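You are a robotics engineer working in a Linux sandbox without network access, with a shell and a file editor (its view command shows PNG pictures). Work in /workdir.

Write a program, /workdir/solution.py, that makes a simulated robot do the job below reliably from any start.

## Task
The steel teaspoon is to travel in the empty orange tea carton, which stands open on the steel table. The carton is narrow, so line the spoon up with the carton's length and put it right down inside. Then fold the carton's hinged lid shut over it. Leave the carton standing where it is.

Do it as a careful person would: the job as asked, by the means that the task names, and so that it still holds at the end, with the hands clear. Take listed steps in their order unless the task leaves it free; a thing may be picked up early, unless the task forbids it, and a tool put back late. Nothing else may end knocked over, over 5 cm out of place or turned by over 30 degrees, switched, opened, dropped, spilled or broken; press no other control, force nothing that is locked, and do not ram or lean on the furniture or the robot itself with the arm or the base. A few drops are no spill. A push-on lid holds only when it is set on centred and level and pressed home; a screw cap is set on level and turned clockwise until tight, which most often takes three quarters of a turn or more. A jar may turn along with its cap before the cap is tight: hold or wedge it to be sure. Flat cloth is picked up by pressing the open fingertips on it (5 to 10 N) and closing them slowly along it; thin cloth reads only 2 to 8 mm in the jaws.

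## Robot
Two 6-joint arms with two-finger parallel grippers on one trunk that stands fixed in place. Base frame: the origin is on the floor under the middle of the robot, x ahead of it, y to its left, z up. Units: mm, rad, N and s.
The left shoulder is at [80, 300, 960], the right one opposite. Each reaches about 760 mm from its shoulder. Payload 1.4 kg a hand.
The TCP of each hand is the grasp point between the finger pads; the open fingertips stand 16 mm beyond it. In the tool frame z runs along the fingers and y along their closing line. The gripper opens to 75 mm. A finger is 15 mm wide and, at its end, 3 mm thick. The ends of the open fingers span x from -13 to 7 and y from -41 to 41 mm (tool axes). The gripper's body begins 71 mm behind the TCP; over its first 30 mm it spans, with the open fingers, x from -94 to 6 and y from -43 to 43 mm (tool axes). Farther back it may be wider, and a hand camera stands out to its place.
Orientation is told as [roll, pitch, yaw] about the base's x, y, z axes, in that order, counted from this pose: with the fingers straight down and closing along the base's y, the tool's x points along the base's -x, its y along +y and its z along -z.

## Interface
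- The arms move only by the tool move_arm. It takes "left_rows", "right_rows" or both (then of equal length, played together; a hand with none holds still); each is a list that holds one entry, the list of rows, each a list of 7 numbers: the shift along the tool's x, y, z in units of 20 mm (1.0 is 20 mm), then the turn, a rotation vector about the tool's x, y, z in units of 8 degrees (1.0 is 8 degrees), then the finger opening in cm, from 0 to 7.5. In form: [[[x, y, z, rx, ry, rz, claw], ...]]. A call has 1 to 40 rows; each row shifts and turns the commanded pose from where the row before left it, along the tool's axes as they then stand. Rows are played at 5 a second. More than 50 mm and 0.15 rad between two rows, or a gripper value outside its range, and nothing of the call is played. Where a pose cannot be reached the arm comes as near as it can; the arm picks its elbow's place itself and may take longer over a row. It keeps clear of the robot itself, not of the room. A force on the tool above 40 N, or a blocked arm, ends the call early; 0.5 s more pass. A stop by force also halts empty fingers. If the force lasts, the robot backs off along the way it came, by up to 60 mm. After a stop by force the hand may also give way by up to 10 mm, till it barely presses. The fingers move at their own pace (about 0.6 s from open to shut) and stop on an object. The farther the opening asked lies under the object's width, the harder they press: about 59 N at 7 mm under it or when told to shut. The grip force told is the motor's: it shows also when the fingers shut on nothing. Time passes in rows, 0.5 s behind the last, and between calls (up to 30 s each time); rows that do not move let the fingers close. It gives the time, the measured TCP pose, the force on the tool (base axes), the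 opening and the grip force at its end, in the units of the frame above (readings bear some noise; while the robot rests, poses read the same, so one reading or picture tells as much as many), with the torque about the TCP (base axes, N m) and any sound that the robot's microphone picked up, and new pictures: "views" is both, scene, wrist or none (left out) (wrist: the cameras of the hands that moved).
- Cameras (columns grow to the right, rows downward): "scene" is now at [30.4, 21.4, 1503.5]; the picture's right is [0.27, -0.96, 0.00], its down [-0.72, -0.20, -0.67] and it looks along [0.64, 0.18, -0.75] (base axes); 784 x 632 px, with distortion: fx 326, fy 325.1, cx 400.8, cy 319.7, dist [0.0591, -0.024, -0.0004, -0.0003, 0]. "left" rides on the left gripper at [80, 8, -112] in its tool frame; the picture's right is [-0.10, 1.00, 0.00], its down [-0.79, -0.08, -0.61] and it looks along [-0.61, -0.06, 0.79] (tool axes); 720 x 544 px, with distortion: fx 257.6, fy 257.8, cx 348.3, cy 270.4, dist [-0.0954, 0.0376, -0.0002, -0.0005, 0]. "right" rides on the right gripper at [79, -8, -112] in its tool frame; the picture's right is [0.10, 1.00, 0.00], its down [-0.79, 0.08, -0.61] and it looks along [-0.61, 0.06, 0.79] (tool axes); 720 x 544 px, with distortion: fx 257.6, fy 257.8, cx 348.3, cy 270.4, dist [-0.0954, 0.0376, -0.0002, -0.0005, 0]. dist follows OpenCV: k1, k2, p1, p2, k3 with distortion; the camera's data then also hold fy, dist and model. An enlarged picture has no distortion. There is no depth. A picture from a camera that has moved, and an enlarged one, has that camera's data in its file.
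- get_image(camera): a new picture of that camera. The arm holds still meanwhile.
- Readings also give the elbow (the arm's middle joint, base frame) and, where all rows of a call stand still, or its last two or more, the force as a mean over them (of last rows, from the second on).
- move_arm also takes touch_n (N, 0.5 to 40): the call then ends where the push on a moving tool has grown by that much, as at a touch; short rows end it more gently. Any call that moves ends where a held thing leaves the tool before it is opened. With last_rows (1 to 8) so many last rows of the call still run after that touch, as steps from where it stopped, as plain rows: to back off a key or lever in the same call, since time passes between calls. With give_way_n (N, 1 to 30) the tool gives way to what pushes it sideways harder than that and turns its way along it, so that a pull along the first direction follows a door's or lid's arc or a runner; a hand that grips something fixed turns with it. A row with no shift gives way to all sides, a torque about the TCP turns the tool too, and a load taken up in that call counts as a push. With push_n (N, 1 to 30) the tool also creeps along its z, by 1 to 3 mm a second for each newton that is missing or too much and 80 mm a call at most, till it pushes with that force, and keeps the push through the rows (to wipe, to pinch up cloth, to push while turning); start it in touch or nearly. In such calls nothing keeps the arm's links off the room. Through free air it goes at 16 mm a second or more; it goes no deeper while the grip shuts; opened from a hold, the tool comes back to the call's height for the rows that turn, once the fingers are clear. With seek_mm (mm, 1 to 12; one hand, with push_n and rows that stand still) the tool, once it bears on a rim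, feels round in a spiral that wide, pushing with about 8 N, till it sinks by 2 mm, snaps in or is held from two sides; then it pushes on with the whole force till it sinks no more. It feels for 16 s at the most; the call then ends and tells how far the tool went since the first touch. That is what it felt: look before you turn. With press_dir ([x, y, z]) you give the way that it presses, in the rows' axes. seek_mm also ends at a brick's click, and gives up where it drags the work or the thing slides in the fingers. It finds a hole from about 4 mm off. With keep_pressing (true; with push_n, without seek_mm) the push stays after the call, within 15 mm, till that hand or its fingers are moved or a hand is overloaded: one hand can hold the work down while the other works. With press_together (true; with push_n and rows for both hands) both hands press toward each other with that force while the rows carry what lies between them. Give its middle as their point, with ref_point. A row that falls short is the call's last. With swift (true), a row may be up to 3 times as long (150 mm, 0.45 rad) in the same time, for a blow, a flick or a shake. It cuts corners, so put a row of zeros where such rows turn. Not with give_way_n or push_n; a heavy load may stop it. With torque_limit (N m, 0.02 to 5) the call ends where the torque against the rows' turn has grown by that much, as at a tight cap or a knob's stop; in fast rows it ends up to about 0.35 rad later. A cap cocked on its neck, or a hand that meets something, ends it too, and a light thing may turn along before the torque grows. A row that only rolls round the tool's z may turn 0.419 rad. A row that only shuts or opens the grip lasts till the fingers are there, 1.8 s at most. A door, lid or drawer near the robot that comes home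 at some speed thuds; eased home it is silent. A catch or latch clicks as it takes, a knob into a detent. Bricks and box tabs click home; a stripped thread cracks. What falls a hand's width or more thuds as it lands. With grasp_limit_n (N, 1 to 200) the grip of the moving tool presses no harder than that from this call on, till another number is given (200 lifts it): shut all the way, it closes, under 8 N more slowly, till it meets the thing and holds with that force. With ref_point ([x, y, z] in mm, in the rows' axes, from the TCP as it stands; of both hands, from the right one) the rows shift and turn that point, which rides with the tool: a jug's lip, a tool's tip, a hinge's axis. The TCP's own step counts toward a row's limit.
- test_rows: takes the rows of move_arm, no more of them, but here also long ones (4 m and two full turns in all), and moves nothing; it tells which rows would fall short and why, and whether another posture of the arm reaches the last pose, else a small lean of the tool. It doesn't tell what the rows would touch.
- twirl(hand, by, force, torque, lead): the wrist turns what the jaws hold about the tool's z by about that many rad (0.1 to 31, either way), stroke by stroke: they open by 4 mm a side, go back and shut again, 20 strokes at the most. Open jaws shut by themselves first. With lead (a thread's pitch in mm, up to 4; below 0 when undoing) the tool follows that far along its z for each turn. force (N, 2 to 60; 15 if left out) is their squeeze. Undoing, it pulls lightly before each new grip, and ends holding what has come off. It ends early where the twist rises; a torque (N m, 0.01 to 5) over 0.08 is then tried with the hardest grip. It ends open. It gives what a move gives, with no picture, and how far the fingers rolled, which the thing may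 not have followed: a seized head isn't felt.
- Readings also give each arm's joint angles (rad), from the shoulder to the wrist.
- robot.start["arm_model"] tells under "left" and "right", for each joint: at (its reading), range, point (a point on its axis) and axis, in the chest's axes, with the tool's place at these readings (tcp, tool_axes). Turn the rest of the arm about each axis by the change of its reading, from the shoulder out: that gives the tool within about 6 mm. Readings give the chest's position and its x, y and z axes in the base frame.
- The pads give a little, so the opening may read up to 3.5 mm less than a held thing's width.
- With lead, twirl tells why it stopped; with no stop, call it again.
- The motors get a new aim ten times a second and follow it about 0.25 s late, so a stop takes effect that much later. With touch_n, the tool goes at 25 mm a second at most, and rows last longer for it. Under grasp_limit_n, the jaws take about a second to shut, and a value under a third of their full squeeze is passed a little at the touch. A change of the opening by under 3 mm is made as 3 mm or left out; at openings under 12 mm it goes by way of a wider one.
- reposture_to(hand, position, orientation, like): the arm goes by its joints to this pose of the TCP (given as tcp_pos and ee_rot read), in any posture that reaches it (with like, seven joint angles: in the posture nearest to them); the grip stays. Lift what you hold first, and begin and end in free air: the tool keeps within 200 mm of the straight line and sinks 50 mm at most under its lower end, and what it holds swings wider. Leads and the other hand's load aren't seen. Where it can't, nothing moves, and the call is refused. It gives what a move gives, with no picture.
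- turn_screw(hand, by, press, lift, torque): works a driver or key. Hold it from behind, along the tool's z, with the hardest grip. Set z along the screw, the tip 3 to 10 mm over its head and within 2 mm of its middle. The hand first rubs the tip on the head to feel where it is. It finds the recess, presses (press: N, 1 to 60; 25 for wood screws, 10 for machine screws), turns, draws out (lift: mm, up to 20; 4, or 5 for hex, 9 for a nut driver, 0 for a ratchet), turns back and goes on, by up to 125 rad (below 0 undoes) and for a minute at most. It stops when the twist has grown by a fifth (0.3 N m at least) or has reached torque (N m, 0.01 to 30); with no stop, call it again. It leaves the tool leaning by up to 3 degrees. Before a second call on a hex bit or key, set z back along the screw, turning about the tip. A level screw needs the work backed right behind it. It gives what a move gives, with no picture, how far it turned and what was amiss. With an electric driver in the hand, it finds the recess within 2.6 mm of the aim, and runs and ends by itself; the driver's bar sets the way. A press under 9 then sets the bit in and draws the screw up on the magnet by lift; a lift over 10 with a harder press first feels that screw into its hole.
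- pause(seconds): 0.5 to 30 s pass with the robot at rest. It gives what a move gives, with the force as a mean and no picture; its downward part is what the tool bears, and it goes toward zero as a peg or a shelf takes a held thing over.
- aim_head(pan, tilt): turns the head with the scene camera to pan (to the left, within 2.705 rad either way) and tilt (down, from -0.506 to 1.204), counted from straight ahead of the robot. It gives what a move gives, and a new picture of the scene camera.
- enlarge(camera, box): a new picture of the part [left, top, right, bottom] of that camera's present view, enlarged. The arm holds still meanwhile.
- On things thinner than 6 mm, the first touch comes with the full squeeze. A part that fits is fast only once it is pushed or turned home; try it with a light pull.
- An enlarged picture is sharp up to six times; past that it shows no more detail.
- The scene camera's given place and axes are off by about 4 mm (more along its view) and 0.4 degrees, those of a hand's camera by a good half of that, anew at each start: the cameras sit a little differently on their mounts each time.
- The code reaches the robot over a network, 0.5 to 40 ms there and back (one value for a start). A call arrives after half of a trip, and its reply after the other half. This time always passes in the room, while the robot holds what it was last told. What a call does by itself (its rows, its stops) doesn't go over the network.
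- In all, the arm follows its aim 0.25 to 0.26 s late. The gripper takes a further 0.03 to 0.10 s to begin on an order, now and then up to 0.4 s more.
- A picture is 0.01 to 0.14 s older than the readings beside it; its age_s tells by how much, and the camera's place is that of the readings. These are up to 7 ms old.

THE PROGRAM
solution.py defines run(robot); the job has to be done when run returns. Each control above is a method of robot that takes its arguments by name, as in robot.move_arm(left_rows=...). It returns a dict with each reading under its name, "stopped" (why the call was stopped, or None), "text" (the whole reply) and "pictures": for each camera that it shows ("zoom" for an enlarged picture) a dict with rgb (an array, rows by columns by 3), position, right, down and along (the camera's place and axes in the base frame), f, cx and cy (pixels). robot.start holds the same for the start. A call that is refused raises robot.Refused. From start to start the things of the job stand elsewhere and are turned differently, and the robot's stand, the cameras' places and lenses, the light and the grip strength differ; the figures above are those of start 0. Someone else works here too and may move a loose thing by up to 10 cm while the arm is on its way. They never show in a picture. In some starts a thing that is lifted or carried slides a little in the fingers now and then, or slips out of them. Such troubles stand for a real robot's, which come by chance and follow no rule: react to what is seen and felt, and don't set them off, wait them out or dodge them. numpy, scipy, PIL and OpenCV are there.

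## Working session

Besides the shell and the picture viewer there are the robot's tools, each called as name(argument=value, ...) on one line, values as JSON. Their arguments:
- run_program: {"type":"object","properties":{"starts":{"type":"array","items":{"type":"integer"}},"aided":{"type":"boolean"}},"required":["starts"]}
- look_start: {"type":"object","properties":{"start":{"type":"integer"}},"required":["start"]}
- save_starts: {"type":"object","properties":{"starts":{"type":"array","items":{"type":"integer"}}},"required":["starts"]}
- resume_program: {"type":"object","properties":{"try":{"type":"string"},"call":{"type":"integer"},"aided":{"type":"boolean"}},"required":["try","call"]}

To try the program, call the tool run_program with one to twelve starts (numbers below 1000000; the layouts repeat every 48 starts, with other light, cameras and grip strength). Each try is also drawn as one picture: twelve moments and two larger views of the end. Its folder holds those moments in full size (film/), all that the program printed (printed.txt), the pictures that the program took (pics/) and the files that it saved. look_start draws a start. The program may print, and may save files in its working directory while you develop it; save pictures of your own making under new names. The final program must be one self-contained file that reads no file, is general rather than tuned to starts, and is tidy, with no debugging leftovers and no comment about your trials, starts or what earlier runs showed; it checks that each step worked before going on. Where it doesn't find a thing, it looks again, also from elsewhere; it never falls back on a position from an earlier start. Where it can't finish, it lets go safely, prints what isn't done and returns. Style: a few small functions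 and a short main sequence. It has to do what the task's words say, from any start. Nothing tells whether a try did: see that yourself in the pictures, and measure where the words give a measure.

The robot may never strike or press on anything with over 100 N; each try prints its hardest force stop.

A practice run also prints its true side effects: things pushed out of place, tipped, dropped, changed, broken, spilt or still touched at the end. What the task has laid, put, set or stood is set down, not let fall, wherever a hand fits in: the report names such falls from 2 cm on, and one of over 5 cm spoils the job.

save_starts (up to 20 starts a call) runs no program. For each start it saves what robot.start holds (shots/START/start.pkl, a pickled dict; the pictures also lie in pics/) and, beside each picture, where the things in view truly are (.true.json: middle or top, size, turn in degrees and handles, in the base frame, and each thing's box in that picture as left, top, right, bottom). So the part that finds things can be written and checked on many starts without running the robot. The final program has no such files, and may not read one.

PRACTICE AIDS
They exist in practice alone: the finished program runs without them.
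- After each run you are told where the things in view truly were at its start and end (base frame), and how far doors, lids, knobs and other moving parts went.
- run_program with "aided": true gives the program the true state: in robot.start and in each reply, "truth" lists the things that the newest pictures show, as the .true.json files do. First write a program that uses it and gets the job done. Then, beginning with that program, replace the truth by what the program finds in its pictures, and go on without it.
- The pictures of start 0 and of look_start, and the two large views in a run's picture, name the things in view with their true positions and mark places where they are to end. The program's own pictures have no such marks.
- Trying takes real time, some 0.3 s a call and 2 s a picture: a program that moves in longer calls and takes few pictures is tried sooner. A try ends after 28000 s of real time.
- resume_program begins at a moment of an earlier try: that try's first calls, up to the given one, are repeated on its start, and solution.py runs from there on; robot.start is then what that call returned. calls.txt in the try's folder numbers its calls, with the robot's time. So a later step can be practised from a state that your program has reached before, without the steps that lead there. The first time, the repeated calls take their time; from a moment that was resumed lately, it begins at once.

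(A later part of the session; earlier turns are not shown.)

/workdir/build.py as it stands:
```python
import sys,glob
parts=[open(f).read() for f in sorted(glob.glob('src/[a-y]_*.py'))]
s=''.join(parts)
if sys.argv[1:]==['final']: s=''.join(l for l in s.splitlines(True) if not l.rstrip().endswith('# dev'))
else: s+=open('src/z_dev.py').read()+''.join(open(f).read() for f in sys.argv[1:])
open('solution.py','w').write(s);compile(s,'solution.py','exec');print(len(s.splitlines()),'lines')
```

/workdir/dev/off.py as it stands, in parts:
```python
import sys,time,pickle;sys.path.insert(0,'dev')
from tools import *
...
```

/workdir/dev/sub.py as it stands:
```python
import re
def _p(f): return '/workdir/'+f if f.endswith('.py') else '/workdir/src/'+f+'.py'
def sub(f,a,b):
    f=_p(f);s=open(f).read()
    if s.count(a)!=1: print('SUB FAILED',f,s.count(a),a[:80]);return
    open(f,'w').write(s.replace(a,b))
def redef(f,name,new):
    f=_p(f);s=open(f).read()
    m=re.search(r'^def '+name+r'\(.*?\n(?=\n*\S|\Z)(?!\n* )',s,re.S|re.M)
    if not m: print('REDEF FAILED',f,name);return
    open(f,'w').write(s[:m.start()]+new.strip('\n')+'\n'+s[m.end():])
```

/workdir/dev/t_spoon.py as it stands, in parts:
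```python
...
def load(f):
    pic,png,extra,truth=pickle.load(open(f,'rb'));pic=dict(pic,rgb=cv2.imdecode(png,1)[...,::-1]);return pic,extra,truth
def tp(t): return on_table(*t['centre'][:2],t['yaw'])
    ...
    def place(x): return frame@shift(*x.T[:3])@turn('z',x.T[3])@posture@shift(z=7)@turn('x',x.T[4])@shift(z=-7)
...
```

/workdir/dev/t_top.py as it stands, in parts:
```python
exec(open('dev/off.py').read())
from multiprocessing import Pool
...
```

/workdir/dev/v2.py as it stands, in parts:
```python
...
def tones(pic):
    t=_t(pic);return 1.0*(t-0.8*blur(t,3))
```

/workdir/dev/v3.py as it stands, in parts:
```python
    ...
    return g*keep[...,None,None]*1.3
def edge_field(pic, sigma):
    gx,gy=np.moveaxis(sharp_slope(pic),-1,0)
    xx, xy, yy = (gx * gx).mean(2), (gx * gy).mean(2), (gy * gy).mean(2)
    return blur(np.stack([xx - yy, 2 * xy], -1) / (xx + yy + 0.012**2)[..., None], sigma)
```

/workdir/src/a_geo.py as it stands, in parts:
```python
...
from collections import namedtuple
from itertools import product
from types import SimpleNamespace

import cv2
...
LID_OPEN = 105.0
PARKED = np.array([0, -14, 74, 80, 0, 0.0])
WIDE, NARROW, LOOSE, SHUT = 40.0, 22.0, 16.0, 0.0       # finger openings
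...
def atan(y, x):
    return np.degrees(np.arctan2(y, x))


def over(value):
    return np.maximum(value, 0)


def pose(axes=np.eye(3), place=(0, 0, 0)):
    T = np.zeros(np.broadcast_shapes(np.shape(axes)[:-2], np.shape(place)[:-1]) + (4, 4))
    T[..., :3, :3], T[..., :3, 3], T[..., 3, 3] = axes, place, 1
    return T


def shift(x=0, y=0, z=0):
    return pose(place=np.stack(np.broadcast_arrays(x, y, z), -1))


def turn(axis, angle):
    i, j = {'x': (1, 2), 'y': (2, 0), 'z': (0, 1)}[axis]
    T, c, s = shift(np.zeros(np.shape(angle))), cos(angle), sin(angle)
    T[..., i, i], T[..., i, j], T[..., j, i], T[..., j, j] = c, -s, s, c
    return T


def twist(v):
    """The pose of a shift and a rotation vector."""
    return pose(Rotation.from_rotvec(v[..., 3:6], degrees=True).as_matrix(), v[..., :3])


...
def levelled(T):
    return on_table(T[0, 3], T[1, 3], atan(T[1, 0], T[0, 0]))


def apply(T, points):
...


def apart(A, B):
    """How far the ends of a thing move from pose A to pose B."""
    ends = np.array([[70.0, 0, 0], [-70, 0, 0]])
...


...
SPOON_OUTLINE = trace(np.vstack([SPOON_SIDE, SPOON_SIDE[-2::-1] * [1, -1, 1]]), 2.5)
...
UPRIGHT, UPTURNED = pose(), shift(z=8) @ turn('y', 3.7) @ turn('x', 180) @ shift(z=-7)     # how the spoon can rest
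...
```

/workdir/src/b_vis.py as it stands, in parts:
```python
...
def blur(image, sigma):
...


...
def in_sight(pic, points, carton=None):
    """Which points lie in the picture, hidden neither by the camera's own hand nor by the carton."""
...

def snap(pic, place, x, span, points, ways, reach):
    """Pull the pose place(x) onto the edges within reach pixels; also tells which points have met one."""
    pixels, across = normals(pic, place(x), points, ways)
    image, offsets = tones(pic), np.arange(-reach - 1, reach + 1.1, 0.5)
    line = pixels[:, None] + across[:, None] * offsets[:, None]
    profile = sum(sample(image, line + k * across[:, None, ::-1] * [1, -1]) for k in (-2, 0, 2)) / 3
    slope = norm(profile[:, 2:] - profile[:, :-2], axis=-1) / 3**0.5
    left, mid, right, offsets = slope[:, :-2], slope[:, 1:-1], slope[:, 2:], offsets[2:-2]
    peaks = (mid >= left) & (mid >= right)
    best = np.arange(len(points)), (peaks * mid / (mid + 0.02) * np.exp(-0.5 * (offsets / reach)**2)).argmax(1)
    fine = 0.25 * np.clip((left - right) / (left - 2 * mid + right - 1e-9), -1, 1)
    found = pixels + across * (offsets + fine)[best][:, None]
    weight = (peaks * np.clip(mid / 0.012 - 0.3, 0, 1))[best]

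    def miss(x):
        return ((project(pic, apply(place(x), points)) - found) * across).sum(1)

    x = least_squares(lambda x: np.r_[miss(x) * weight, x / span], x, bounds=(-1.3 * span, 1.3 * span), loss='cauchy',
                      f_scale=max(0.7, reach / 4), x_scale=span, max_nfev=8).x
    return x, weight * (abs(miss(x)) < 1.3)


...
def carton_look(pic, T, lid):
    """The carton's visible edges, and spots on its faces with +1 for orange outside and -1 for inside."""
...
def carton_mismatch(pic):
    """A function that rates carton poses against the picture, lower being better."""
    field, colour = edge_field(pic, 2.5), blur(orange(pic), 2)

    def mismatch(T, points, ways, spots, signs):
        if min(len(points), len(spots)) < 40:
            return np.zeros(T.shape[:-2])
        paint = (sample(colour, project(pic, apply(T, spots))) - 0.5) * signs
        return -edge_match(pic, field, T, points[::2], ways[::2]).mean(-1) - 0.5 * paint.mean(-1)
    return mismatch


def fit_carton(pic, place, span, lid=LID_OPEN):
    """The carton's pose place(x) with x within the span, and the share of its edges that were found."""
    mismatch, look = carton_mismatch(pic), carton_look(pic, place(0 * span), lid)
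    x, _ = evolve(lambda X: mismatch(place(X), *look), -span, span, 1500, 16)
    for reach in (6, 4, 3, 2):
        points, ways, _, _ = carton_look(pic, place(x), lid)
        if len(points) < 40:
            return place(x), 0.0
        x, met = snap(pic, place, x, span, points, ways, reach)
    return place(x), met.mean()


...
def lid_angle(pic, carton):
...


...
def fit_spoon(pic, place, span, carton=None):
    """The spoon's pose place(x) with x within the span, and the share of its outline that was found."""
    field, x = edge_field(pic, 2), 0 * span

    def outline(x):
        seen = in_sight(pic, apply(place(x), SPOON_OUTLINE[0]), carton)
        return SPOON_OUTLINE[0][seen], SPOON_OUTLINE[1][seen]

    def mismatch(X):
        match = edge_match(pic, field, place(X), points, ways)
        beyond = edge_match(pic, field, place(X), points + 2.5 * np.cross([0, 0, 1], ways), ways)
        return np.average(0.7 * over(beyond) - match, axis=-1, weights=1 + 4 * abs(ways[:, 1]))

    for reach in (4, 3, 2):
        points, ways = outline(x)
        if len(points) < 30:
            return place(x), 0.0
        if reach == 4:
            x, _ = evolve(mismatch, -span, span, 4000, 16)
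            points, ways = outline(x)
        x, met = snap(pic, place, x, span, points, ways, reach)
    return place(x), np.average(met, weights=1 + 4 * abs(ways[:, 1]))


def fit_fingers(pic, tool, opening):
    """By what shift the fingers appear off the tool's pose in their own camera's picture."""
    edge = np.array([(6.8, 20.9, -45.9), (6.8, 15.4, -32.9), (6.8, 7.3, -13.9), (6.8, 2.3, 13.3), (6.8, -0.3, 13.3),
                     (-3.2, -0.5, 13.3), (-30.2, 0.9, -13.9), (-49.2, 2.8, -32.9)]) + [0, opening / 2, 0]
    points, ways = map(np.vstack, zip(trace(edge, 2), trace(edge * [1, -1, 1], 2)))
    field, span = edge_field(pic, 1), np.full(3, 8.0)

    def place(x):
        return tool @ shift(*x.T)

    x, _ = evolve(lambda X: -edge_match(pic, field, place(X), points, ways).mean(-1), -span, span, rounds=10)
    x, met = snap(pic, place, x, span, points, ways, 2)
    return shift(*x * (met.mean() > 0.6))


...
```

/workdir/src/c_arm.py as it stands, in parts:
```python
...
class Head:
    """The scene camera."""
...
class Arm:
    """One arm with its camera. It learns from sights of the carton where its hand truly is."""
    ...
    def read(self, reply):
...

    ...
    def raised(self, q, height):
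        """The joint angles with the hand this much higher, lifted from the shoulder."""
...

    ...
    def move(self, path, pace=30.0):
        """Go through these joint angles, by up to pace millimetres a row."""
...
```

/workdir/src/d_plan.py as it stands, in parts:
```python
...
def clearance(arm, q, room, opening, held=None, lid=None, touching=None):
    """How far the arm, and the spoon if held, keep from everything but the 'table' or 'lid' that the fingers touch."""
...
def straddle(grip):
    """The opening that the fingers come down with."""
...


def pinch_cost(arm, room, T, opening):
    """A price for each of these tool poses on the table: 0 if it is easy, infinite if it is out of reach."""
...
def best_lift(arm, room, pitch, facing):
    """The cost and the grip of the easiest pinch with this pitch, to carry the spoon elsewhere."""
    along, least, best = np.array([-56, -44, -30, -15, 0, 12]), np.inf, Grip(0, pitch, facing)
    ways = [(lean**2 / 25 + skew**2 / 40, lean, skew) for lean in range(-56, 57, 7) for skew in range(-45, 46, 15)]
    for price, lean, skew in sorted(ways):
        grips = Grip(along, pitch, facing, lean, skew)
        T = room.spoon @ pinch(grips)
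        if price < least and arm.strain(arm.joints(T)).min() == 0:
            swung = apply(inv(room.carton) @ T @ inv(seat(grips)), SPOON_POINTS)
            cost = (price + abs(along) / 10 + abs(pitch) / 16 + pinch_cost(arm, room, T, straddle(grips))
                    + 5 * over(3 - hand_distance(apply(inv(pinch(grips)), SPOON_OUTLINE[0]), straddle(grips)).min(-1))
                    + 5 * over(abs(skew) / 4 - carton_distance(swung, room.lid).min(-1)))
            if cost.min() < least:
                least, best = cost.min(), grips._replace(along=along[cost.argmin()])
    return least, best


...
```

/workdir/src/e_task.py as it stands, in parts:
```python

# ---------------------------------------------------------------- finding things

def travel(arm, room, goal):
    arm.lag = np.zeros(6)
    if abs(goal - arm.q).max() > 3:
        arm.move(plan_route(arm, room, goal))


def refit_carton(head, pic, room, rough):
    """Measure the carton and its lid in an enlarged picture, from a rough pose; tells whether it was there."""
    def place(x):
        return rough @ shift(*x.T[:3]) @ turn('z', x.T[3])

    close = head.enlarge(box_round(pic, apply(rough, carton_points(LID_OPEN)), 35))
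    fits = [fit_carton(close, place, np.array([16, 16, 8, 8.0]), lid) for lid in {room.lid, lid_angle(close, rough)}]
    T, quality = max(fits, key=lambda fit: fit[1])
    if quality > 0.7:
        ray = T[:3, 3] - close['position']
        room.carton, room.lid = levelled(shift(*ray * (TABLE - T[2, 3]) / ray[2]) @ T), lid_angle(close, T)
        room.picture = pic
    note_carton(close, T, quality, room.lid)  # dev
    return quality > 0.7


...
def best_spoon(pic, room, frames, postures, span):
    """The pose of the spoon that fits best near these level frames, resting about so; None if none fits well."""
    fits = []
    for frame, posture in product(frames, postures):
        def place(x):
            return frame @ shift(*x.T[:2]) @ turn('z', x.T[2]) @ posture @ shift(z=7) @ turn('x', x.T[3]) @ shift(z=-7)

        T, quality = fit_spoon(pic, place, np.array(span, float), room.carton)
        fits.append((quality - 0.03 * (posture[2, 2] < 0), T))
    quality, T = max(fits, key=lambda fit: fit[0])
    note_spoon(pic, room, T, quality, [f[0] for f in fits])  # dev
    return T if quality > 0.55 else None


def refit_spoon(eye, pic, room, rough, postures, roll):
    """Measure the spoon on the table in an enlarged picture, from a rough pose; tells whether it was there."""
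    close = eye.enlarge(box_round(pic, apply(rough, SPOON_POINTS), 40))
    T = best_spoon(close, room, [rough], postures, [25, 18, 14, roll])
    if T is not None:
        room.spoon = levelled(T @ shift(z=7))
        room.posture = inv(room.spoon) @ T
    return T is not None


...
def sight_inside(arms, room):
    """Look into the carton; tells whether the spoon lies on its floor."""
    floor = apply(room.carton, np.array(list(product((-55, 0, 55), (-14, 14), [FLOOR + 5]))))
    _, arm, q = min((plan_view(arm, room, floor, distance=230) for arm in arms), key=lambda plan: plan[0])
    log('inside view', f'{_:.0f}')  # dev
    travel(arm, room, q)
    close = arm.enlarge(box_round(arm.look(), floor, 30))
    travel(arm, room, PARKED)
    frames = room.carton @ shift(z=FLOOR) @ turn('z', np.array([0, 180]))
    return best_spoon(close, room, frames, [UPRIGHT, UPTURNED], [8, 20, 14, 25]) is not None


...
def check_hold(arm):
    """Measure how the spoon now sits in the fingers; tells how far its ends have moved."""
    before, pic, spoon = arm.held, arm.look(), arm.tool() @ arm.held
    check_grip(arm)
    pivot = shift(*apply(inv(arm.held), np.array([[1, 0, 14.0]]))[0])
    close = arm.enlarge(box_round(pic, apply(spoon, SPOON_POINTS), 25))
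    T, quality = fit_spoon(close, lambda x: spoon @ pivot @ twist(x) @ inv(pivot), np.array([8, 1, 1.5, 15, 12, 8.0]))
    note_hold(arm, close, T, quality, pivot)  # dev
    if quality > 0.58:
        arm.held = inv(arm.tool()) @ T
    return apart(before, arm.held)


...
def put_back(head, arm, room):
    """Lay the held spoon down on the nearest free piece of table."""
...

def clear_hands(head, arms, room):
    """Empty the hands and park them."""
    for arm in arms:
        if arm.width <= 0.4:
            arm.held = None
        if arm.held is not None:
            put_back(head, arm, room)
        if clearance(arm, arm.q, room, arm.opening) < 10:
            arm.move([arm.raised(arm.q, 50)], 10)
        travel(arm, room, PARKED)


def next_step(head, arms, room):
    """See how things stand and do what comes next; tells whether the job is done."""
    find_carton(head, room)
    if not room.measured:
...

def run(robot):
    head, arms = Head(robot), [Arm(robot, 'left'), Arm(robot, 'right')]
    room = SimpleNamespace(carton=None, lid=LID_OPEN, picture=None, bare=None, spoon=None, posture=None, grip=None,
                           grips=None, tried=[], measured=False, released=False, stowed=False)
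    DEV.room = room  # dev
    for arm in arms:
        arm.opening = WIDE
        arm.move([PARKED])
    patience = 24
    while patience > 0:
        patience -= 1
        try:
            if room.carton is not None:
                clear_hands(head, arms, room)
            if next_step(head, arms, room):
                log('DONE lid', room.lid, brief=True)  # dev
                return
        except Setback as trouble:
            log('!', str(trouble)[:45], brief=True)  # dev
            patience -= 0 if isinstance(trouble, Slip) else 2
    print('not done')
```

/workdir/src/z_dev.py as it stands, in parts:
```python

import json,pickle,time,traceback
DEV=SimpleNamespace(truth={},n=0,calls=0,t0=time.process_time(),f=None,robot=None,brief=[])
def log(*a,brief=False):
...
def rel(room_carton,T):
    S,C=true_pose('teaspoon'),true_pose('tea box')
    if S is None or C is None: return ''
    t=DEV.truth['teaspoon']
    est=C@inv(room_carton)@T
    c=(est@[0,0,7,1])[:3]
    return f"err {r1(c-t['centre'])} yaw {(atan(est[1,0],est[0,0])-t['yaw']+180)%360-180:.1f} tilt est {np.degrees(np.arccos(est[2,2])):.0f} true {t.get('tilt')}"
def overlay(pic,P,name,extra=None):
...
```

```bash
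cd /workdir && python - <<'E'
exec(open('dev/sub.py').read())
sub('b_vis','''def edge_field(pic, sigma):
    """Strength and doubled direction of the edges."""
    gx, gy = (cv2.Sobel(tones(pic), -1, *order, scale=1 / 8) for order in ((1, 0), (0, 1)))''','''def edge_field(image, sigma):
    """Strength and doubled direction of the edges."""
    gx, gy = (cv2.Sobel(image, -1, *order, scale=1 / 8) for order in ((1, 0), (0, 1)))''')
sub('b_vis','def snap(pic, place,','def snap(pic, image, place,')
sub('b_vis','image, offsets = tones(pic), np.arange(','offsets = np.arange(')
sub('b_vis','edge_field(pic, 2.5)','edge_field(tones(pic), 2.5)')
sub('b_vis','''    mismatch, look = carton_mismatch(pic), carton_look(pic, place(0 * span), lid)''','''    image, mismatch, look = tones(pic), carton_mismatch(pic), carton_look(pic, place(0 * span), lid)''')
sub('b_vis','''            return place(x), 0.0
        x, met = snap(pic, place, x, span, points, ways, reach)
    return place(x), met.mean()''','''            return place(x), 0.0
        x, met = snap(pic, image, place, x, span, points, ways, reach)
    return place(x), met.mean()''')
sub('b_vis','''    field, x = edge_field(pic, 2), 0 * span
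''','''    image = tones(pic)
    if 'tool' in pic:                   # from close by, the spoon's blurred mirror image in the steel would mislead
        image -= 0.8 * blur(image, 3)
    field, x = edge_field(image, 2), 0 * span
''')
sub('b_vis','''        x, met = snap(pic, place, x, span, points, ways, reach)
    return place(x), np.average''','''        x, met = snap(pic, image, place, x, span, points, ways, reach)
    return place(x), np.average''')
sub('b_vis','field, span = edge_field(pic, 1),','field, span = edge_field(tones(pic), 1),')
sub('b_vis','snap(pic, place, x, span, points, ways, 2)','snap(pic, tones(pic), place, x, span, points, ways, 2)')
sub('e_task','''            return frame @ shift(*x.T[:2]) @ turn('z', x.T[2]) @ posture @ shift(z=7) @ turn('x', x.T[3]) @ shift(z=-7)
''','''            return frame @ shift(*x.T[:3]) @ turn('z', x.T[3]) @ posture @ shift(z=7) @ turn('x', x.T[4]) @ shift(z=-7)
''')
sub('e_task','quality > 0.55 else None','quality > 0.6 else None')
sub('e_task','''[25, 18, 14, roll])
    if T is not None:
        room.spoon = levelled(T @ shift(z=7))
        room.posture = inv(room.spoon) @ T
''','''[25, 18, 5 if 'tool' in pic else 0.1, 14, roll])
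    if T is not None:
        room.spoon = levelled(T @ shift(z=7))
        room.posture = shift(z=7) @ pose((inv(room.spoon) @ T)[:3, :3]) @ shift(z=-7)
''')
sub('e_task','[8, 20, 14, 25]','[8, 20, 5, 14, 25]')
sub('e_task','quality > 0.58:','quality > 0.7:')
sub('d_plan','''            cost = (price + abs(along) / 10 + abs(pitch) / 16 +''','''            cost = (price + abs(along) / 10 + over(price - 8) * over(-10 - along) / 4 + abs(pitch) / 16 +''')
sub('d_plan','''abs(pitch) / 16 + pinch_cost(arm, room, T, straddle(grips))
''','''abs(pitch) / 16
                    + pinch_cost(arm, room, T, straddle(grips))
''')
sub('d_plan','[-56, -44, -30, -15, 0, 12]','[-56, -42, -26, -10, 1, 12]')
E
cat > dev/t_hold.py <<'E'
exec(open('dev/t_spoon.py').read().split("if __name__")[0])
def oneh(f):
    pic,extra,truth=load(f);t=truth['teaspoon'];S=extra['carton']@inv(tp(truth['tea box']))@tp(t)
    held=extra['held'];spoon=pic['tool']@held;pivot=shift(*apply(inv(held),np.array([[1,0,14.0]]))[0])
    T,q=fit_spoon(pic,lambda x: spoon@pivot@twist(x)@inv(pivot),np.array([8,1,1.5,15,12,8.0]))
    c=(extra['carton']@inv(tp(truth['tea box']))@np.r_[t['centre'],1])[:3]
    def e(T): return np.round((T@[0,0,7,1])[:3]-c,0).tolist(),round((atan(T[1,0],T[0,0])-atan(S[1,0],S[0,0])+180)%360-180)
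    return f"{f[5:-9]} q{q:.2f} n{in_sight(pic,apply(T,SPOON_OUTLINE[0])).sum()} moved {apart(spoon,T):.0f} nom {e(spoon)} fit {e(T)}"
with Pool(2) as p: print('\n'.join(p.map(oneh,sorted(glob.glob('runs/018_start*/d*_hold.pkl')))))
E
python dev/t_hold.py; python dev/t_top.py 8 13 24 39 22
```

```text
018_start14/d12 q0.00 n25 moved 0 nom ([8.0, -3.0, 6.0], -2) fit ([8.0, -3.0, 6.0], -2)
018_start14/d13 q0.00 n21 moved 0 nom ([-1.0, 11.0, -7.0], 11) fit ([-1.0, 11.0, -7.0], 11)
018_start16/d15 q0.68 n42 moved 3 nom ([-1.0, 4.0, 2.0], 2) fit ([-2.0, 3.0, 2.0], 1)
018_start16/d20 q0.80 n91 moved 4 nom ([3.0, 1.0, 0.0], -1) fit ([1.0, 0.0, 1.0], -1)
018_start16/d21 q0.83 n87 moved 18 nom ([-1.0, -0.0, -2.0], 1) fit ([-5.0, 3.0, 4.0], -7)
018_start17/d16 q0.91 n74 moved 7 nom ([5.0, 5.0, 1.0], 0) fit ([-0.0, 2.0, 1.0], 0)
018_start17/d21 q0.91 n64 moved 2 nom ([-1.0, 0.0, -2.0], -1) fit ([-1.0, -0.0, -2.0], 0)
018_start21/d16 q0.82 n64 moved 4 nom ([-6.0, -1.0, -2.0], 0) fit ([-5.0, 2.0, -2.0], -1)
018_start21/d21 q0.86 n98 moved 7 nom ([-6.0, 5.0, -0.0], -4) fit ([-5.0, 2.0, 0.0], -2)
018_start21/d22 q0.91 n98 moved 3 nom ([-2.0, 2.0, -3.0], -1) fit ([-1.0, 1.0, -4.0], -1)
018_start3/d12 q0.94 n63 moved 6 nom ([-2.0, 4.0, 0.0], -4) fit ([-0.0, 3.0, 1.0], 0)
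018_start3/d25 q0.99 n56 moved 12 nom ([-1.0, 1.0, -1.0], 1) fit ([1.0, -2.0, -0.0], -1)
018_start3/d34 q0.65 n85 moved 23 nom ([-9.0, 15.0, -2.0], -1) fit ([-5.0, 4.0, 7.0], 2)
018_start3/d35 q0.79 n84 moved 19 nom ([-10.0, -11.0, -4.0], 12) fit ([-5.0, -3.0, 1.0], 5)
018_start8/d13 q0.95 n47 moved 3 nom ([-0.0, -1.0, 0.0], 1) fit ([-1.0, 1.0, 0.0], 0)
018_start8/d18 q0.90 n61 moved 10 nom ([-3.0, 4.0, -1.0], 1) fit ([-1.0, 12.0, -2.0], 0)
018_start8/d27 q0.78 n42 moved 5 nom ([1.0, 1.0, 1.0], 1) fit ([-1.0, -2.0, -0.0], 0)
018_start8/d32 q0.77 n102 moved 5 nom ([-3.0, -1.0, 1.0], 2) fit ([-4.0, -3.0, 3.0], 0)
018_start8/d37 q0.79 n98 moved 6 nom ([-3.0, 0.0, -0.0], 2) fit ([-4.0, -0.0, -1.0], 0)
018_start8/d42 q0.74 n100 moved 9 nom ([-2.0, -3.0, 1.0], 2) fit ([-3.0, -5.0, 3.0], 0)
018_start8/d47 q0.79 n101 moved 8 nom ([-3.0, -3.0, 1.0], 2) fit ([-3.0, -6.0, 1.0], 0)
018_start8/d52 q0.91 n97 moved 5 nom ([-4.0, -1.0, -0.0], 1) fit ([-3.0, -4.0, -2.0], 0)
018_start8/d57 q0.91 n97 moved 4 nom ([-4.0, 1.0, 0.0], 1) fit ([-3.0, -2.0, -1.0], 0)
018_start8/d62 q0.95 n95 moved 5 nom ([-4.0, -0.0, 1.0], 0) fit ([-4.0, -2.0, -1.0], -1)
8 109 (dir inf 1st 63 best 53 n1501) r f180 s-26 p-48 l7 k0 -> [ 585. -163.] 10s
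13 170 (dir inf 1st 51 best 39 n1501) r f0 s-10 p40 l-42 k15 -> [ 549. -171.] 11s
24 124 (dir inf 1st 41 best 41 n1501) r f0 s12 p48 l-14 k15 -> [497. 194.] 11s
39 100 (dir inf 1st 45 best 45 n1501) r f180 s-56 p-48 l-14 k0 -> [499. 146.] 12s
22 88 (dir inf 1st 37 best 37 n1501) r f0 s12 p48 l21 k-15 -> [529. -64.] 11s
```

```bash
cd /workdir && python - <<'E'
exec(open('dev/sub.py').read())
s=open('src/e_task.py').read()
a=s.index('def run(robot)')
s=s[:a]+'''def give_up(head, arms, room, troubles):
    """Put down what is held, park the hands and say what is left undone."""
    for _ in range(3):
        with suppress(*troubles):
            clear_hands(head, arms, room)
            break
    print('Not done:', 'the lid is not shut.' if room.stowed else 'the spoon is not in the carton, nor the lid shut.')


def run(robot):
    head, arms, room = Head(robot), [Arm(robot, 'left'), Arm(robot, 'right')], Room()
    DEV.room = room  # dev
    troubles, patience = (Setback, robot.Refused), 36
    while patience > 0:
        patience -= 1
        try:
            clear_hands(head, arms, room)
            if next_step(head, arms, room):
                log('DONE lid', room.lid, brief=True)  # dev
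                return
        except troubles as trouble:
            log('!', str(trouble)[:45], brief=True)  # dev
            patience -= 0 if isinstance(trouble, Slip) else 2
    give_up(head, arms, room, troubles)
'''
s=s.replace('''# ---------------------------------------------------------------- finding things

''','''# ---------------------------------------------------------------- finding things

class Room:
    """What is known of the things and of the job's progress."""

    def __init__(self):
        self.carton, self.lid, self.picture = None, LID_OPEN, None      # with the picture that it was measured in
        self.spoon, self.posture = None, UPRIGHT                        # the spoon's level frame, and its pose in that
        self.bare = None                                                # top view of the free table
        self.grips, self.grip, self.tried = None, None, []              # grips for the carton; the last one; pinches
        self.measured = self.released = self.stowed = False


''')
open('src/e_task.py','w').write(s)
redef('e_task','clear_hands','''def clear_hands(head, arms, room):
    """Empty the hands and park them."""
    for arm in arms:
        if arm.width <= 0.4:
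            arm.held = None
        if arm.held is not None:
            put_back(head, arm, room)
        if room.carton is None:
            arm.opening = WIDE
            arm.move([PARKED])
        else:
            if clearance(arm, arm.q, room, arm.opening) < 10:
                arm.move([arm.raised(arm.q, 50)], 10)
            travel(arm, room, PARKED)
''')
sub('a_geo','''from itertools import product
from types import SimpleNamespace
''','''from contextlib import suppress
from itertools import product
''')
sub('z_dev','import json,pickle,time,traceback','import json,pickle,time,traceback\nfrom types import SimpleNamespace')
sub('dev/off.py','import sys,time,pickle;','from types import SimpleNamespace\nimport sys,time,pickle;')
E
cat > dev/t_lid.py <<'E'
exec(open('dev/t_spoon.py').read().split("if __name__")[0])
def onel(f):
    pic,extra,truth=load(f)
    if 'tea box' not in truth or apart(tp(truth['tea box']),extra['T'])>25: return
    t=truth['tea box lid'];return f[5:-11],lid_angle(pic,extra['T']),{k:v for k,v in t.items() if 'turn' in k or 'at'==k or 'pos' in k or 'angle' in k or 'open' in k}
F=[]
for d in sorted(glob.glob('runs/0[12][0-9]_start*')):
    g=sorted(glob.glob(d+'/d*_carton.pkl'));F+=g[:1]+g[-1:]
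print(load(F[-1])[2]['tea box lid'])
with Pool(2) as p: print([r for r in p.map(onel,F) if r])
E
python dev/t_lid.py | sed 's/np.float64//g'; python build.py
```

```text
{'name': 'tea box lid', 'centre': [563.0, 188.0, 1036.0], 'handles': [[566.0, 178.0, 1067.0]], 'moves': 'turns', 'axis': [0.62, 0.79, 0.0], 'pivot': [557.0, 193.0, 1005.0], 'now': 105.0, 'shut_open': [0.0, 105.0]}
[('013_start20/d01', 105.0, {'shut_open': [0.0, 105.0]}), ('013_start20/d01', 105.0, {'shut_open': [0.0, 105.0]}), ('013_start3/d01', 105.0, {'shut_open': [0.0, 105.0]}), ('013_start3/d01', 105.0, {'shut_open': [0.0, 105.0]}), ('015_start0/d01', 105.0, {'shut_open': [0.0, 105.0]}), ('015_start0/d23', 105.0, {'shut_open': [0.0, 105.0]}), ('015_start1/d01', 105.0, {'shut_open': [0.0, 105.0]}), ('015_start1/d10', 105.0, {'shut_open': [0.0, 105.0]}), ('015_start20/d01', 105.0, {'shut_open': [0.0, 105.0]}), ('015_start20/d18', 105.0, {'shut_open': [0.0, 105.0]}), ('015_start3/d01', 105.0, {'shut_open': [0.0, 105.0]}), ('015_start3/d08', 105.0, {'shut_open': [0.0, 105.0]}), ('016_start0/d01', 105.0, {'shut_open': [0.0, 105.0]}), ('016_start0/d22', 105.0, {'shut_open': [0.0, 105.0]}), ('016_start1/d01', 105.0, {'shut_open': [0.0, 105.0]}), ('016_start1/d15', 105.0, {'shut_open': [0.0, 105.0]}), ('016_start20/d01', 105.0, {'shut_open': [0.0, 105.0]}), ('016_start20/d29', 105.0, {'shut_open': [0.0, 105.0]}), ('016_start3/d01', 105.0, {'shut_open': [0.0, 105.0]}), ('016_start3/d19', 105.0, {'shut_open': [0.0, 105.0]}), ('018_start13/d01', 105.0, {'shut_open': [0.0, 105.0]}), ('018_start13/d35', 105.0, {'shut_open': [0.0, 105.0]}), ('018_start14/d01', 105.0, {'shut_open': [0.0, 105.0]}), ('018_start14/d18', (0.0), {'shut_open': [0.0, 105.0]}), ('018_start16/d01', 105.0, {'shut_open': [0.0, 105.0]}), ('018_start16/d26',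 (1.5), {'shut_open': [0.0, 105.0]}), ('018_start17/d01', 105.0, {'shut_open': [0.0, 105.0]}), ('018_start17/d46', 105.0, {'shut_open': [0.0, 105.0]}), ('018_start21/d01', 105.0, {'shut_open': [0.0, 105.0]}), ('018_start21/d27', (0.0), {'shut_open': [0.0, 105.0]}), ('018_start24/d01', 105.0, {'shut_open': [0.0, 105.0]}), ('018_start24/d66', 105.0, {'shut_open': [0.0, 105.0]}), ('018_start3/d01', 105.0, {'shut_open': [0.0, 105.0]}), ('018_start3/d40', (3.0), {'shut_open': [0.0, 105.0]}), ('018_start8/d01', 105.0, {'shut_open': [0.0, 105.0]}), ('018_start8/d58', 105.0, {'shut_open': [0.0, 105.0]}), ('021_start2/d01', 105.0, {'shut_open': [0.0, 105.0]}), ('021_start2/d41', 105.0, {'shut_open': [0.0, 105.0]}), ('021_start24/d01', 105.0, {'shut_open': [0.0, 105.0]}), ('021_start24/d61', 105.0, {'shut_open': [0.0, 105.0]}), ('021_start5/d01', 105.0, {'shut_open': [0.0, 105.0]}), ('021_start5/d40', 105.0, {'shut_open': [0.0, 105.0]})]
1319 lines
```

run_program(starts=[8,13,17,24,39,22], aided=true)

```text
start 8: the program ran to its end; ended at 394 s after 268 calls; force stops 0; side effects: none; picture: runs/022_start8/film.png
truly, at the start (base frame, mm): teaspoon middle [680.0, -126.0, 911.0], turned -26.0 degrees; tea box middle [635.0, 134.0, 954.0], turned 49.0 degrees; tea box lid middle [607.0, 159.0, 1036.0], turned to 105.0 degrees (shut 0.0, open 105.0); red jar lid middle [619.0, 450.0, 907.0], turned -90.0 degrees; can opener head middle [495.0, 693.0, 917.0], slid to -0.0 (shut 0.0, open 100.0); can opener crank middle [403.0, 693.0, 1017.0], turned to 0.0 degrees (shut 0.0, open 360.0)
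truly, at the end (base frame, mm): tea box middle [636.0, 135.0, 954.0], turned 49.0 degrees; tea box lid middle [638.0, 133.0, 1005.0], turned to -0.0 degrees (shut 0.0, open 105.0); red jar lid middle [619.0, 450.0, 907.0], turned -90.0 degrees; can opener crank middle [403.0, 693.0, 1017.0], turned to 0.0 degrees (shut 0.0, open 360.0)
truly, parts that move: tea box lid turns from 0 (shut) to 105 (open) degrees: 105 at the start, -0 to 105 on the way, -0 at the end; can opener head slides from 0 (shut) to 100 (open) mm: -0 at the start, -0 to -0 on the way, -0 at the end; can opener crank turns from 0 (shut) to 360 (open) degrees: 0 at the start, 0 to 0 on the way, 0 at the end
STAGE 108 r f180 s-26 p-48 l7 k0 | PICK 77 r f0 s-57 p16 l14 k0 | ! the spoon is not held by its edges | PICK 78 r f0 s-38 p0 l14 k0 | ! the spoon is not held by its edges | STAGE 87 r f180 s1 p-48 l0 k0 | PICK 64 r f0 s-38 p0 l-7 k0 | DIP 58/8 | in [2.0, -6.0, 11.0] 18 | FOLD l 0 | DONE lid 0.0 | cpu 48 calls 268

start 13: the program ran to its end; ended at 332 s after 224 calls; force stops 0; side effects: none; picture: runs/022_start13/film.png
truly, at the start (base frame, mm): teaspoon middle [737.0, -118.0, 911.0], turned 106.0 degrees; tea box middle [587.0, 118.0, 954.0], turned -91.0 degrees; tea box lid middle [624.0, 117.0, 1036.0], turned to 105.0 degrees (shut 0.0, open 105.0); red jar lid middle [699.0, 400.0, 907.0], turned -90.0 degrees; can opener head middle [445.0, 643.0, 917.0], slid to -0.0 (shut 0.0, open 100.0); can opener crank middle [353.0, 643.0, 1017.0], turned to 0.0 degrees (shut 0.0, open 360.0)
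truly, at the end (base frame, mm): teaspoon middle [553.0, 177.0, 915.0], turned 84.0 degrees; tea box middle [547.0, 180.0, 954.0], turned -99.0 degrees; tea box lid middle [544.0, 180.0, 1005.0], turned to -0.0 degrees (shut 0.0, open 105.0); can opener crank middle [353.0, 643.0, 1017.0], turned to 0.0 degrees (shut 0.0, open 360.0); can opener head middle [445.0, 643.0, 917.0], slid to -0.0 (shut 0.0, open 100.0)
truly, parts that move: tea box lid turns from 0 (shut) to 105 (open) degrees: 105 at the start, -0 to 105 on the way, -0 at the end; can opener head slides from 0 (shut) to 100 (open) mm: -0 at the start, -0 to -0 on the way, -0 at the end; can opener crank turns from 0 (shut) to 360 (open) degrees: 0 at the start, 0 to 0 on the way, 0 at the end; silver drive wheel turns from 0 (shut) to 360 (open) degrees: 0 at the start, 0 to 0 on the way, 0 at the end
! the carton has been moved | STAGE 187 r f180 s1 p-40 l-49 k-15 | STAGE 68 r f180 s1 p-48 l0 k0 | PICK 42 l f0 s-57 p-32 l0 k0 | DIP 36/8 | in [2.0, 6.0, 11.0] 18 | FOLD r 12 | DONE lid 1.5 | cpu 41 calls 224

start 17: the program ran to its end; ended at 591 s after 380 calls; force stops 0; side effects: none; picture: runs/022_start17/film.png
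truly, at the start (base frame, mm): teaspoon middle [580.0, -127.0, 911.0], turned 28.0 degrees; tea box middle [761.0, 46.0, 954.0], turned 151.0 degrees; tea box lid middle [742.0, 14.0, 1036.0], turned to 105.0 degrees (shut 0.0, open 105.0); can opener head middle [245.0, 593.0, 917.0], slid to -0.0 (shut 0.0, open 100.0); red jar lid middle [668.0, 350.0, 907.0], turned -90.0 degrees
truly, at the end (base frame, mm): tea box middle [764.0, 46.0, 954.0], turned 150.0 degrees; tea box lid middle [745.0, 14.0, 1036.0], turned to 105.0 degrees (shut 0.0, open 105.0); can opener head middle [245.0, 593.0, 917.0], slid to -0.0 (shut 0.0, open 100.0); red jar lid middle [668.0, 350.0, 907.0], turned -90.0 degrees
truly, parts that move: tea box lid turns from 0 (shut) to 105 (open) degrees: 105 at the start, 105 to 105 on the way, 105 at the end; can opener head slides from 0 (shut) to 100 (open) mm: -0 at the start, -0 to -0 on the way, -0 at the end
ld by its edges | PICK 57 l f0 s-58 p24 l0 k0 | ! the spoon is not held by its edges | PICK 57 l f0 s-58 p24 l0 k0 | ! the spoon is not held by its edges | PICK 57 l f0 s-58 p24 l0 k0 | ! the spoon is not held by its edges | PICK 57 l f0 s-58 p24 l0 k0 | ! the spoon is not held by its edges | PICK 57 l f0 s-58 p24 l0 k0 | DIP 53/15 | DIP 57/6 | ! the spoon slipped | STAGE 153 l f0 s1 p40 l-42 k0 | ! the spoon is not where it was | CRASH error("OpenCV(4.12.0) /io/opencv/modules/imgproc/src/imgwarp.cpp:1703: error: (-215:Assertion failed) !_map1.empty() in function 'remap'\n") | cpu 97 calls 380

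start 24: the program ran to its end; ended at 267 s after 175 calls; force stops 0; side effects: none; picture: runs/022_start24/film.png
truly, at the start (base frame, mm): teaspoon middle [673.0, -21.0, 911.0], turned -179.0 degrees; tea box middle [514.0, 42.0, 954.0], turned 127.0 degrees; tea box lid middle [484.0, 20.0, 1036.0], turned to 105.0 degrees (shut 0.0, open 105.0); red jar lid middle [648.0, 361.0, 907.0], turned -90.0 degrees; can opener head middle [345.0, 643.0, 917.0], slid to -0.0 (shut 0.0, open 100.0); can opener crank middle [253.0, 643.0, 1017.0], turned to 0.0 degrees (shut 0.0, open 360.0)
truly, at the end (base frame, mm): teaspoon middle [512.0, 36.0, 915.0], turned 116.0 degrees; tea box middle [515.0, 41.0, 954.0], turned 127.0 degrees; tea box lid middle [517.0, 44.0, 1005.0], turned to -0.0 degrees (shut 0.0, open 105.0); can opener crank middle [253.0, 643.0, 1017.0], turned to 0.0 degrees (shut 0.0, open 360.0); red jar lid middle [648.0, 361.0, 907.0], turned -90.0 degrees; can opener head middle [345.0, 643.0, 917.0], slid to -0.0 (shut 0.0, open 100.0)
truly, parts that move: tea box lid turns from 0 (shut) to 105 (open) degrees: 105 at the start, -0 to 105 on the way, -0 at the end; can opener head slides from 0 (shut) to 100 (open) mm: -0 at the start, -0 to -0 on the way, -0 at the end; can opener crank turns from 0 (shut) to 360 (open) degrees: 0 at the start, 0 to 0 on the way, 0 at the end; silver drive wheel turns from 0 (shut) to 360 (open) degrees: 0 at the start, 0 to 0 on the way, 0 at the end
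STAGE 127 r f0 s12 p48 l-14 k15 | PICK 39 l f0 s-58 p8 l0 k0 | DIP 38/10 | in [-2.0, 5.0, 11.0] 13 | FOLD r 0 | DONE lid 0.0 | cpu 36 calls 175

start 39: the program ran to its end; ended at 714 s after 444 calls; force stops 0; side effects: none; picture: runs/022_start39/film.png
truly, at the start (base frame, mm): teaspoon middle [770.0, -133.0, 911.0], turned 23.0 degrees; tea box middle [635.0, 43.0, 954.0], turned -83.0 degrees; tea box lid middle [672.0, 47.0, 1036.0], turned to 105.0 degrees (shut 0.0, open 105.0); silver drive wheel middle [270.0, 543.0, 953.0], turned to 0.0 degrees (shut 0.0, open 360.0); can opener head middle [245.0, 543.0, 917.0], slid to -0.0 (shut 0.0, open 100.0); can opener crank middle [153.0, 543.0, 1017.0], turned to 0.0 degrees (shut 0.0, open 360.0)
truly, at the end (base frame, mm): tea box middle [646.0, 42.0, 954.0], turned -91.0 degrees; tea box lid middle [643.0, 42.0, 1005.0], turned to -0.0 degrees (shut 0.0, open 105.0); can opener crank middle [153.0, 543.0, 1017.0], turned to 0.0 degrees (shut 0.0, open 360.0); can opener head middle [245.0, 543.0, 917.0], slid to -0.0 (shut 0.0, open 100.0)
truly, parts that move: tea box lid turns from 0 (shut) to 105 (open) degrees: 105 at the start, -0 to 105 on the way, -0 at the end; silver drive wheel turns from 0 (shut) to 360 (open) degrees: 0 at the start, 0 to 0 on the way, 0 at the end; can opener head slides from 0 (shut) to 100 (open) mm: -0 at the start, -0 to -0 on the way, -0 at the end; can opener crank turns from 0 (shut) to 360 (open) degrees: 0 at the start, 0 to 0 on the way, 0 at the end
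-14 k0 | ! the spoon was not caught | STAGE 186 r f180 s-56 p-48 l-14 k0 | ! the spoon was not caught | STAGE 184 r f180 s-56 p-48 l-14 k0 | ! the spoon was not caught | STAGE 198 r f180 s-10 p-40 l-49 k30 | ! the spoon was not caught | STAGE 204 r f180 s-10 p-48 l-42 k15 | PICK 53 l f0 s-55 p-8 l-7 k0 | DIP 49/7 | ! the spoon slipped | STAGE 71 r f180 s1 p-24 l0 k0 | PICK 49 r f0 s-57 p8 l0 k0 | ! the spoon slipped | PICK 50 r f0 s-57 p-8 l0 k0 | DIP 51/4 | ! the spoon slipped | PICK 60 l f0 s-55 p-24 l7 k0 | DIP 57/3 | in [-23.0, -9.0, 65.0] 114 | FOLD l 36 | DONE lid 0.0 | cpu 134 calls 444

start 22: the program ran to its end; ended at 327 s after 221 calls; force stops 0; side effects: none; picture: runs/022_start22/film.png
truly, at the start (base frame, mm): teaspoon middle [686.0, -66.0, 911.0], turned -103.0 degrees; tea box middle [573.0, 191.0, 954.0], turned -57.0 degrees; tea box lid middle [604.0, 211.0, 1036.0], turned to 105.0 degrees (shut 0.0, open 105.0); red jar lid middle [598.0, 407.0, 907.0], turned -90.0 degrees; can opener crank middle [203.0, 693.0, 1017.0], turned to 0.0 degrees (shut 0.0, open 360.0)
truly, at the end (base frame, mm): tea box middle [571.0, 191.0, 954.0], turned -55.0 degrees; tea box lid middle [569.0, 189.0, 1005.0], turned to -0.0 degrees (shut 0.0, open 105.0); red jar lid middle [598.0, 407.0, 907.0], turned -90.0 degrees; can opener crank middle [203.0, 693.0, 1017.0], turned to 0.0 degrees (shut 0.0, open 360.0)
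truly, parts that move: tea box lid turns from 0 (shut) to 105 (open) degrees: 105 at the start, -0 to 105 on the way, -0 at the end; can opener crank turns from 0 (shut) to 360 (open) degrees: 0 at the start, 0 to 0 on the way, 0 at the end; silver drive wheel turns from 0 (shut) to 360 (open) degrees: 0 at the start, 0 to 0 on the way, 0 at the end
STAGE 114 r f0 s1 p48 l28 k-15 | PICK 41 l f180 s-51 p-40 l0 k0 | ! the spoon slipped | PICK 42 l f0 s-57 p-32 l0 k0 | ! the spoon slipped | PICK 39 l f0 s-58 p-16 l0 k0 | ! the spoon slipped | PICK 39 l f0 s-57 p-32 l0 k0 | DIP 39/6 | in [-3.0, 9.0, 11.0] 0 | FOLD l 10 | DONE lid 1.5 | cpu 50 calls 221
```

```bash
cd /workdir && grep -v ' mv ' runs/022_start17/log.txt | grep -v -e '\] sight' -e '\] carton' -e 'dir ' -e ease | sed 's/tilt est//; s/spoon //; s/\[0\.[0-9]*\(, 0\.[0-9]*\)*\] //' | cut -c1-170 | tail -75
```

```text
[293] width 1.9
[295] ! the is not held by its edges
[302] touch [3.1, 2.9, 2.8] tool axes [-1.9, -0.2, -2.2, 0.1, -0.2, -0.0]
[309] head o46 q0.93 [425.0, -7.8] err [0.5, -0.6, 0.0] yaw -0.2  16 true 18
[309] PICK 57 l f0 s-58 p24 l0 k0
[314] wrist o48 q0.89 [421.5, -8.3] err [-3.1, -1.4, -0.8] yaw -0.9  14 true 18
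[322] touch [1.4, 1.1, 0.9] tool axes [-0.9, -0.6, -0.6, 0.2, 0.0, -0.0]
[324] width 8.0
[327] hold o49 q0.83 w 8.0 [0.2, -0.7, -0.1, -15.7, 0.2, 0.8] nominal err [0.0, 1.0, 2.9] yaw -0.7  17 true 6 | fit err [-0.5, 0.2, 2.4] yaw 0.1 tilt est 5 true 6
[327] DIP 53/15
[327] 0 [58.0, 10.0, 21.0, 67.0, 8.0, 0.0] clear [6.0, 8.0, 10.0, 11.0, 12.0, 16.0, 25.0]
[331] hold o50 q0.88 w 8.0 [1.6, -0.6, 0.1, -1.5, 9.2, 0.1] nominal err [-7.6, 4.7, 3.2] yaw -14.6  71 true 79 | fit err [0.6, 2.3, -1.3] yaw 3.0 tilt est 79 true 79
[331] DIP 57/6
[331] 0 [64.0, 12.0, 15.0, 67.0, 8.0, 0.0] clear [6.0, 9.0, 10.0, 12.0, 12.0, 18.0, 25.0]
[335] hold o51 q0.85 w 8.0 [0.5, 1.3, -0.2, 4.3, -0.1, -0.4] nominal err [1.4, 0.9, -0.6] yaw 1.4  78 true 78 | fit err [1.2, 0.3, -0.9] yaw 0.1 tilt est 78 true 78
[340] new orange 0
[345] new orange 0
[347] STOP stopped in row 2 (left hand): the held thing left the tool; the commanded pose is now the measured one
[350] ! the slipped
[355] head o53 q0.23 [495.5, -416.1] err [-268.4, -477.2, -4.0] yaw -147.3  21 true 0
[356] head o54 q0.29 [291.8, -56.9] err [-473.0, -116.8, -4.0] yaw -59.8  23 true 0
[357] head o55 q0.23 [384.3, -535.2] err [-381.4, -595.0, -3.0] yaw 125.3  162 true 0
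[357] search view 110 0 right 16
[361] wrist o56 q0.40 [676.0, 124.1] err [-94.4, 66.7, -3.7] yaw 120.8  10 true 0
[362] wrist o57 q0.60 [701.2, 543.6] err [-71.4, 486.6, -10.5] yaw 10.4  1 true 0
[363] STAGE 153 l f0 s1 p40 l-42 k0
[368] wrist o59 q0.00 [701.2, 543.6] err [-71.4, 486.6, -4.0] yaw 10.4  1 true 0
[368] ! the is not where it was
[373] head o61 q0.25 [495.2, -416.2] err [-269.0, -477.2, -4.0] yaw -147.3  21 true 0
[374] head o62 q0.30 [291.9, -52.5] err [-472.8, -112.2, -4.0] yaw -59.7  23 true 0
[375] head o63 q0.27 [384.2, -532.9] err [-381.9, -592.5, -3.0] yaw 124.7  161 true 0
[375] search view 110 0 right 16
[379] wrist o64 q0.49 [681.8, 115.9] err [-87.9, 58.3, -5.5] yaw 130.1  9 true 0
[380] Traceback (most recent call last):
  File "solution.py", line 1315, in run
    try: real_run(Spy(robot))
         ~~~~~~~~^^^^^^^^^^^^
  File "solution.py", line 1239, in run
    if next_step(head, arms, room):
       ~~~~~~~~~^^^^^^^^^^^^^^^^^^
  File "solution.py", line 1213, in next_step
    room.stowed = room.stowed or find_spoon(head, arms, room)
                                 ~~~~~~~~~~^^^^^^^^^^^^^^^^^^
  File "solution.py", line 1037, in find_spoon
    if sight_spoon(head, room) or search_table(arms, room):
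                                  ~~~~~~~~~~~~^^^^^^^^^^^^
  File "solution.py", line 1026, in search_table
    found = sight_spoon(arm, room)
  File "solution.py", line 1002, in sight_spoon
    return any(refit_spoon(eye, pic, room, guess, [UPRIGHT, UPTURNED], 18) for guess in guesses)
  File "solution.py", line 1002, in <genexpr>
    return any(refit_spoon(eye, pic, room, guess, [UPRIGHT, UPTURNED], 18) for guess in guesses)
               ~~~~~~~~~~~^^^^^^^^^^^^^^^^^^^^^^^^^^^^^^^^^^^^^^^^^^^^^^^^
  File "solution.py", line 991, in refit_spoon
    T = best_spoon(close, room, [rough], postures, [25, 18, 5 if 'tool' in pic else 0.1, 14, roll])
  File "solution.py", line 981, in best_spoon
    T, quality = fit_spoon(pic, place, np.array(span, float), room.carton)
                 ~~~~~~~~~^^^^^^^^^^^^^^^^^^^^^^^^^^^^^^^^^^^^^^^^^^^^^^^^
  File "solution.py", line 458, in fit_spoon
    x, met = snap(pic, image, place, x, span, points, ways, reach)
             ~~~~^^^^^^^^^^^^^^^^^^^^^^^^^^^^^^^^^^^^^^^^^^^^^^^^^
  File "solution.py", line 316, in snap
    profile = sum(sample(image, line + k * across[:, None, ::-1] * [1, -1]) for k in (-2, 0, 2)) / 3
              ~~~^^^^^^^^^^^^^^^^^^^^^^^^^^^^^^^^^^^^^^^^^^^^^^^^^^^^^^^^^^^^^^^^^^^^^^^^^^^^^^^
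  File "solution.py", line 316, in <genexpr>
    profile = sum(sample(image, line + k * across[:, None, ::-1] * [1, -1]) for k in (-2, 0, 2)) / 3
                  ~~~~~~^^^^^^^^^^^^^^^^^^^^^^^^^^^^^^^^^^^^^^^^^^^^^^^^^^^
  File "solution.py", line 240, in sample
    return cv2.remap(image, flat, None, cv2.INTER_LINEAR).reshape(pixels.shape[:-1] + image.shape[2:])
           ~~~~~~~~~^^^^^^^^^^^^^^^^^^^^^^^^^^^^^^^^^^^^^
cv2.error: OpenCV(4.12.0) /io/opencv/modules/imgproc/src/imgwarp.cpp:1703: error: (-215:Assertion failed) !_map1.empty() in function 'remap'


[380] CRASH error("OpenCV(4.12.0) /io/opencv/modules/imgproc/src/imgwarp.cpp:1703: error: (-215:Assertion failed) !_map1.empty() in function 'remap'\n")
[380] cpu 97 calls 380
```

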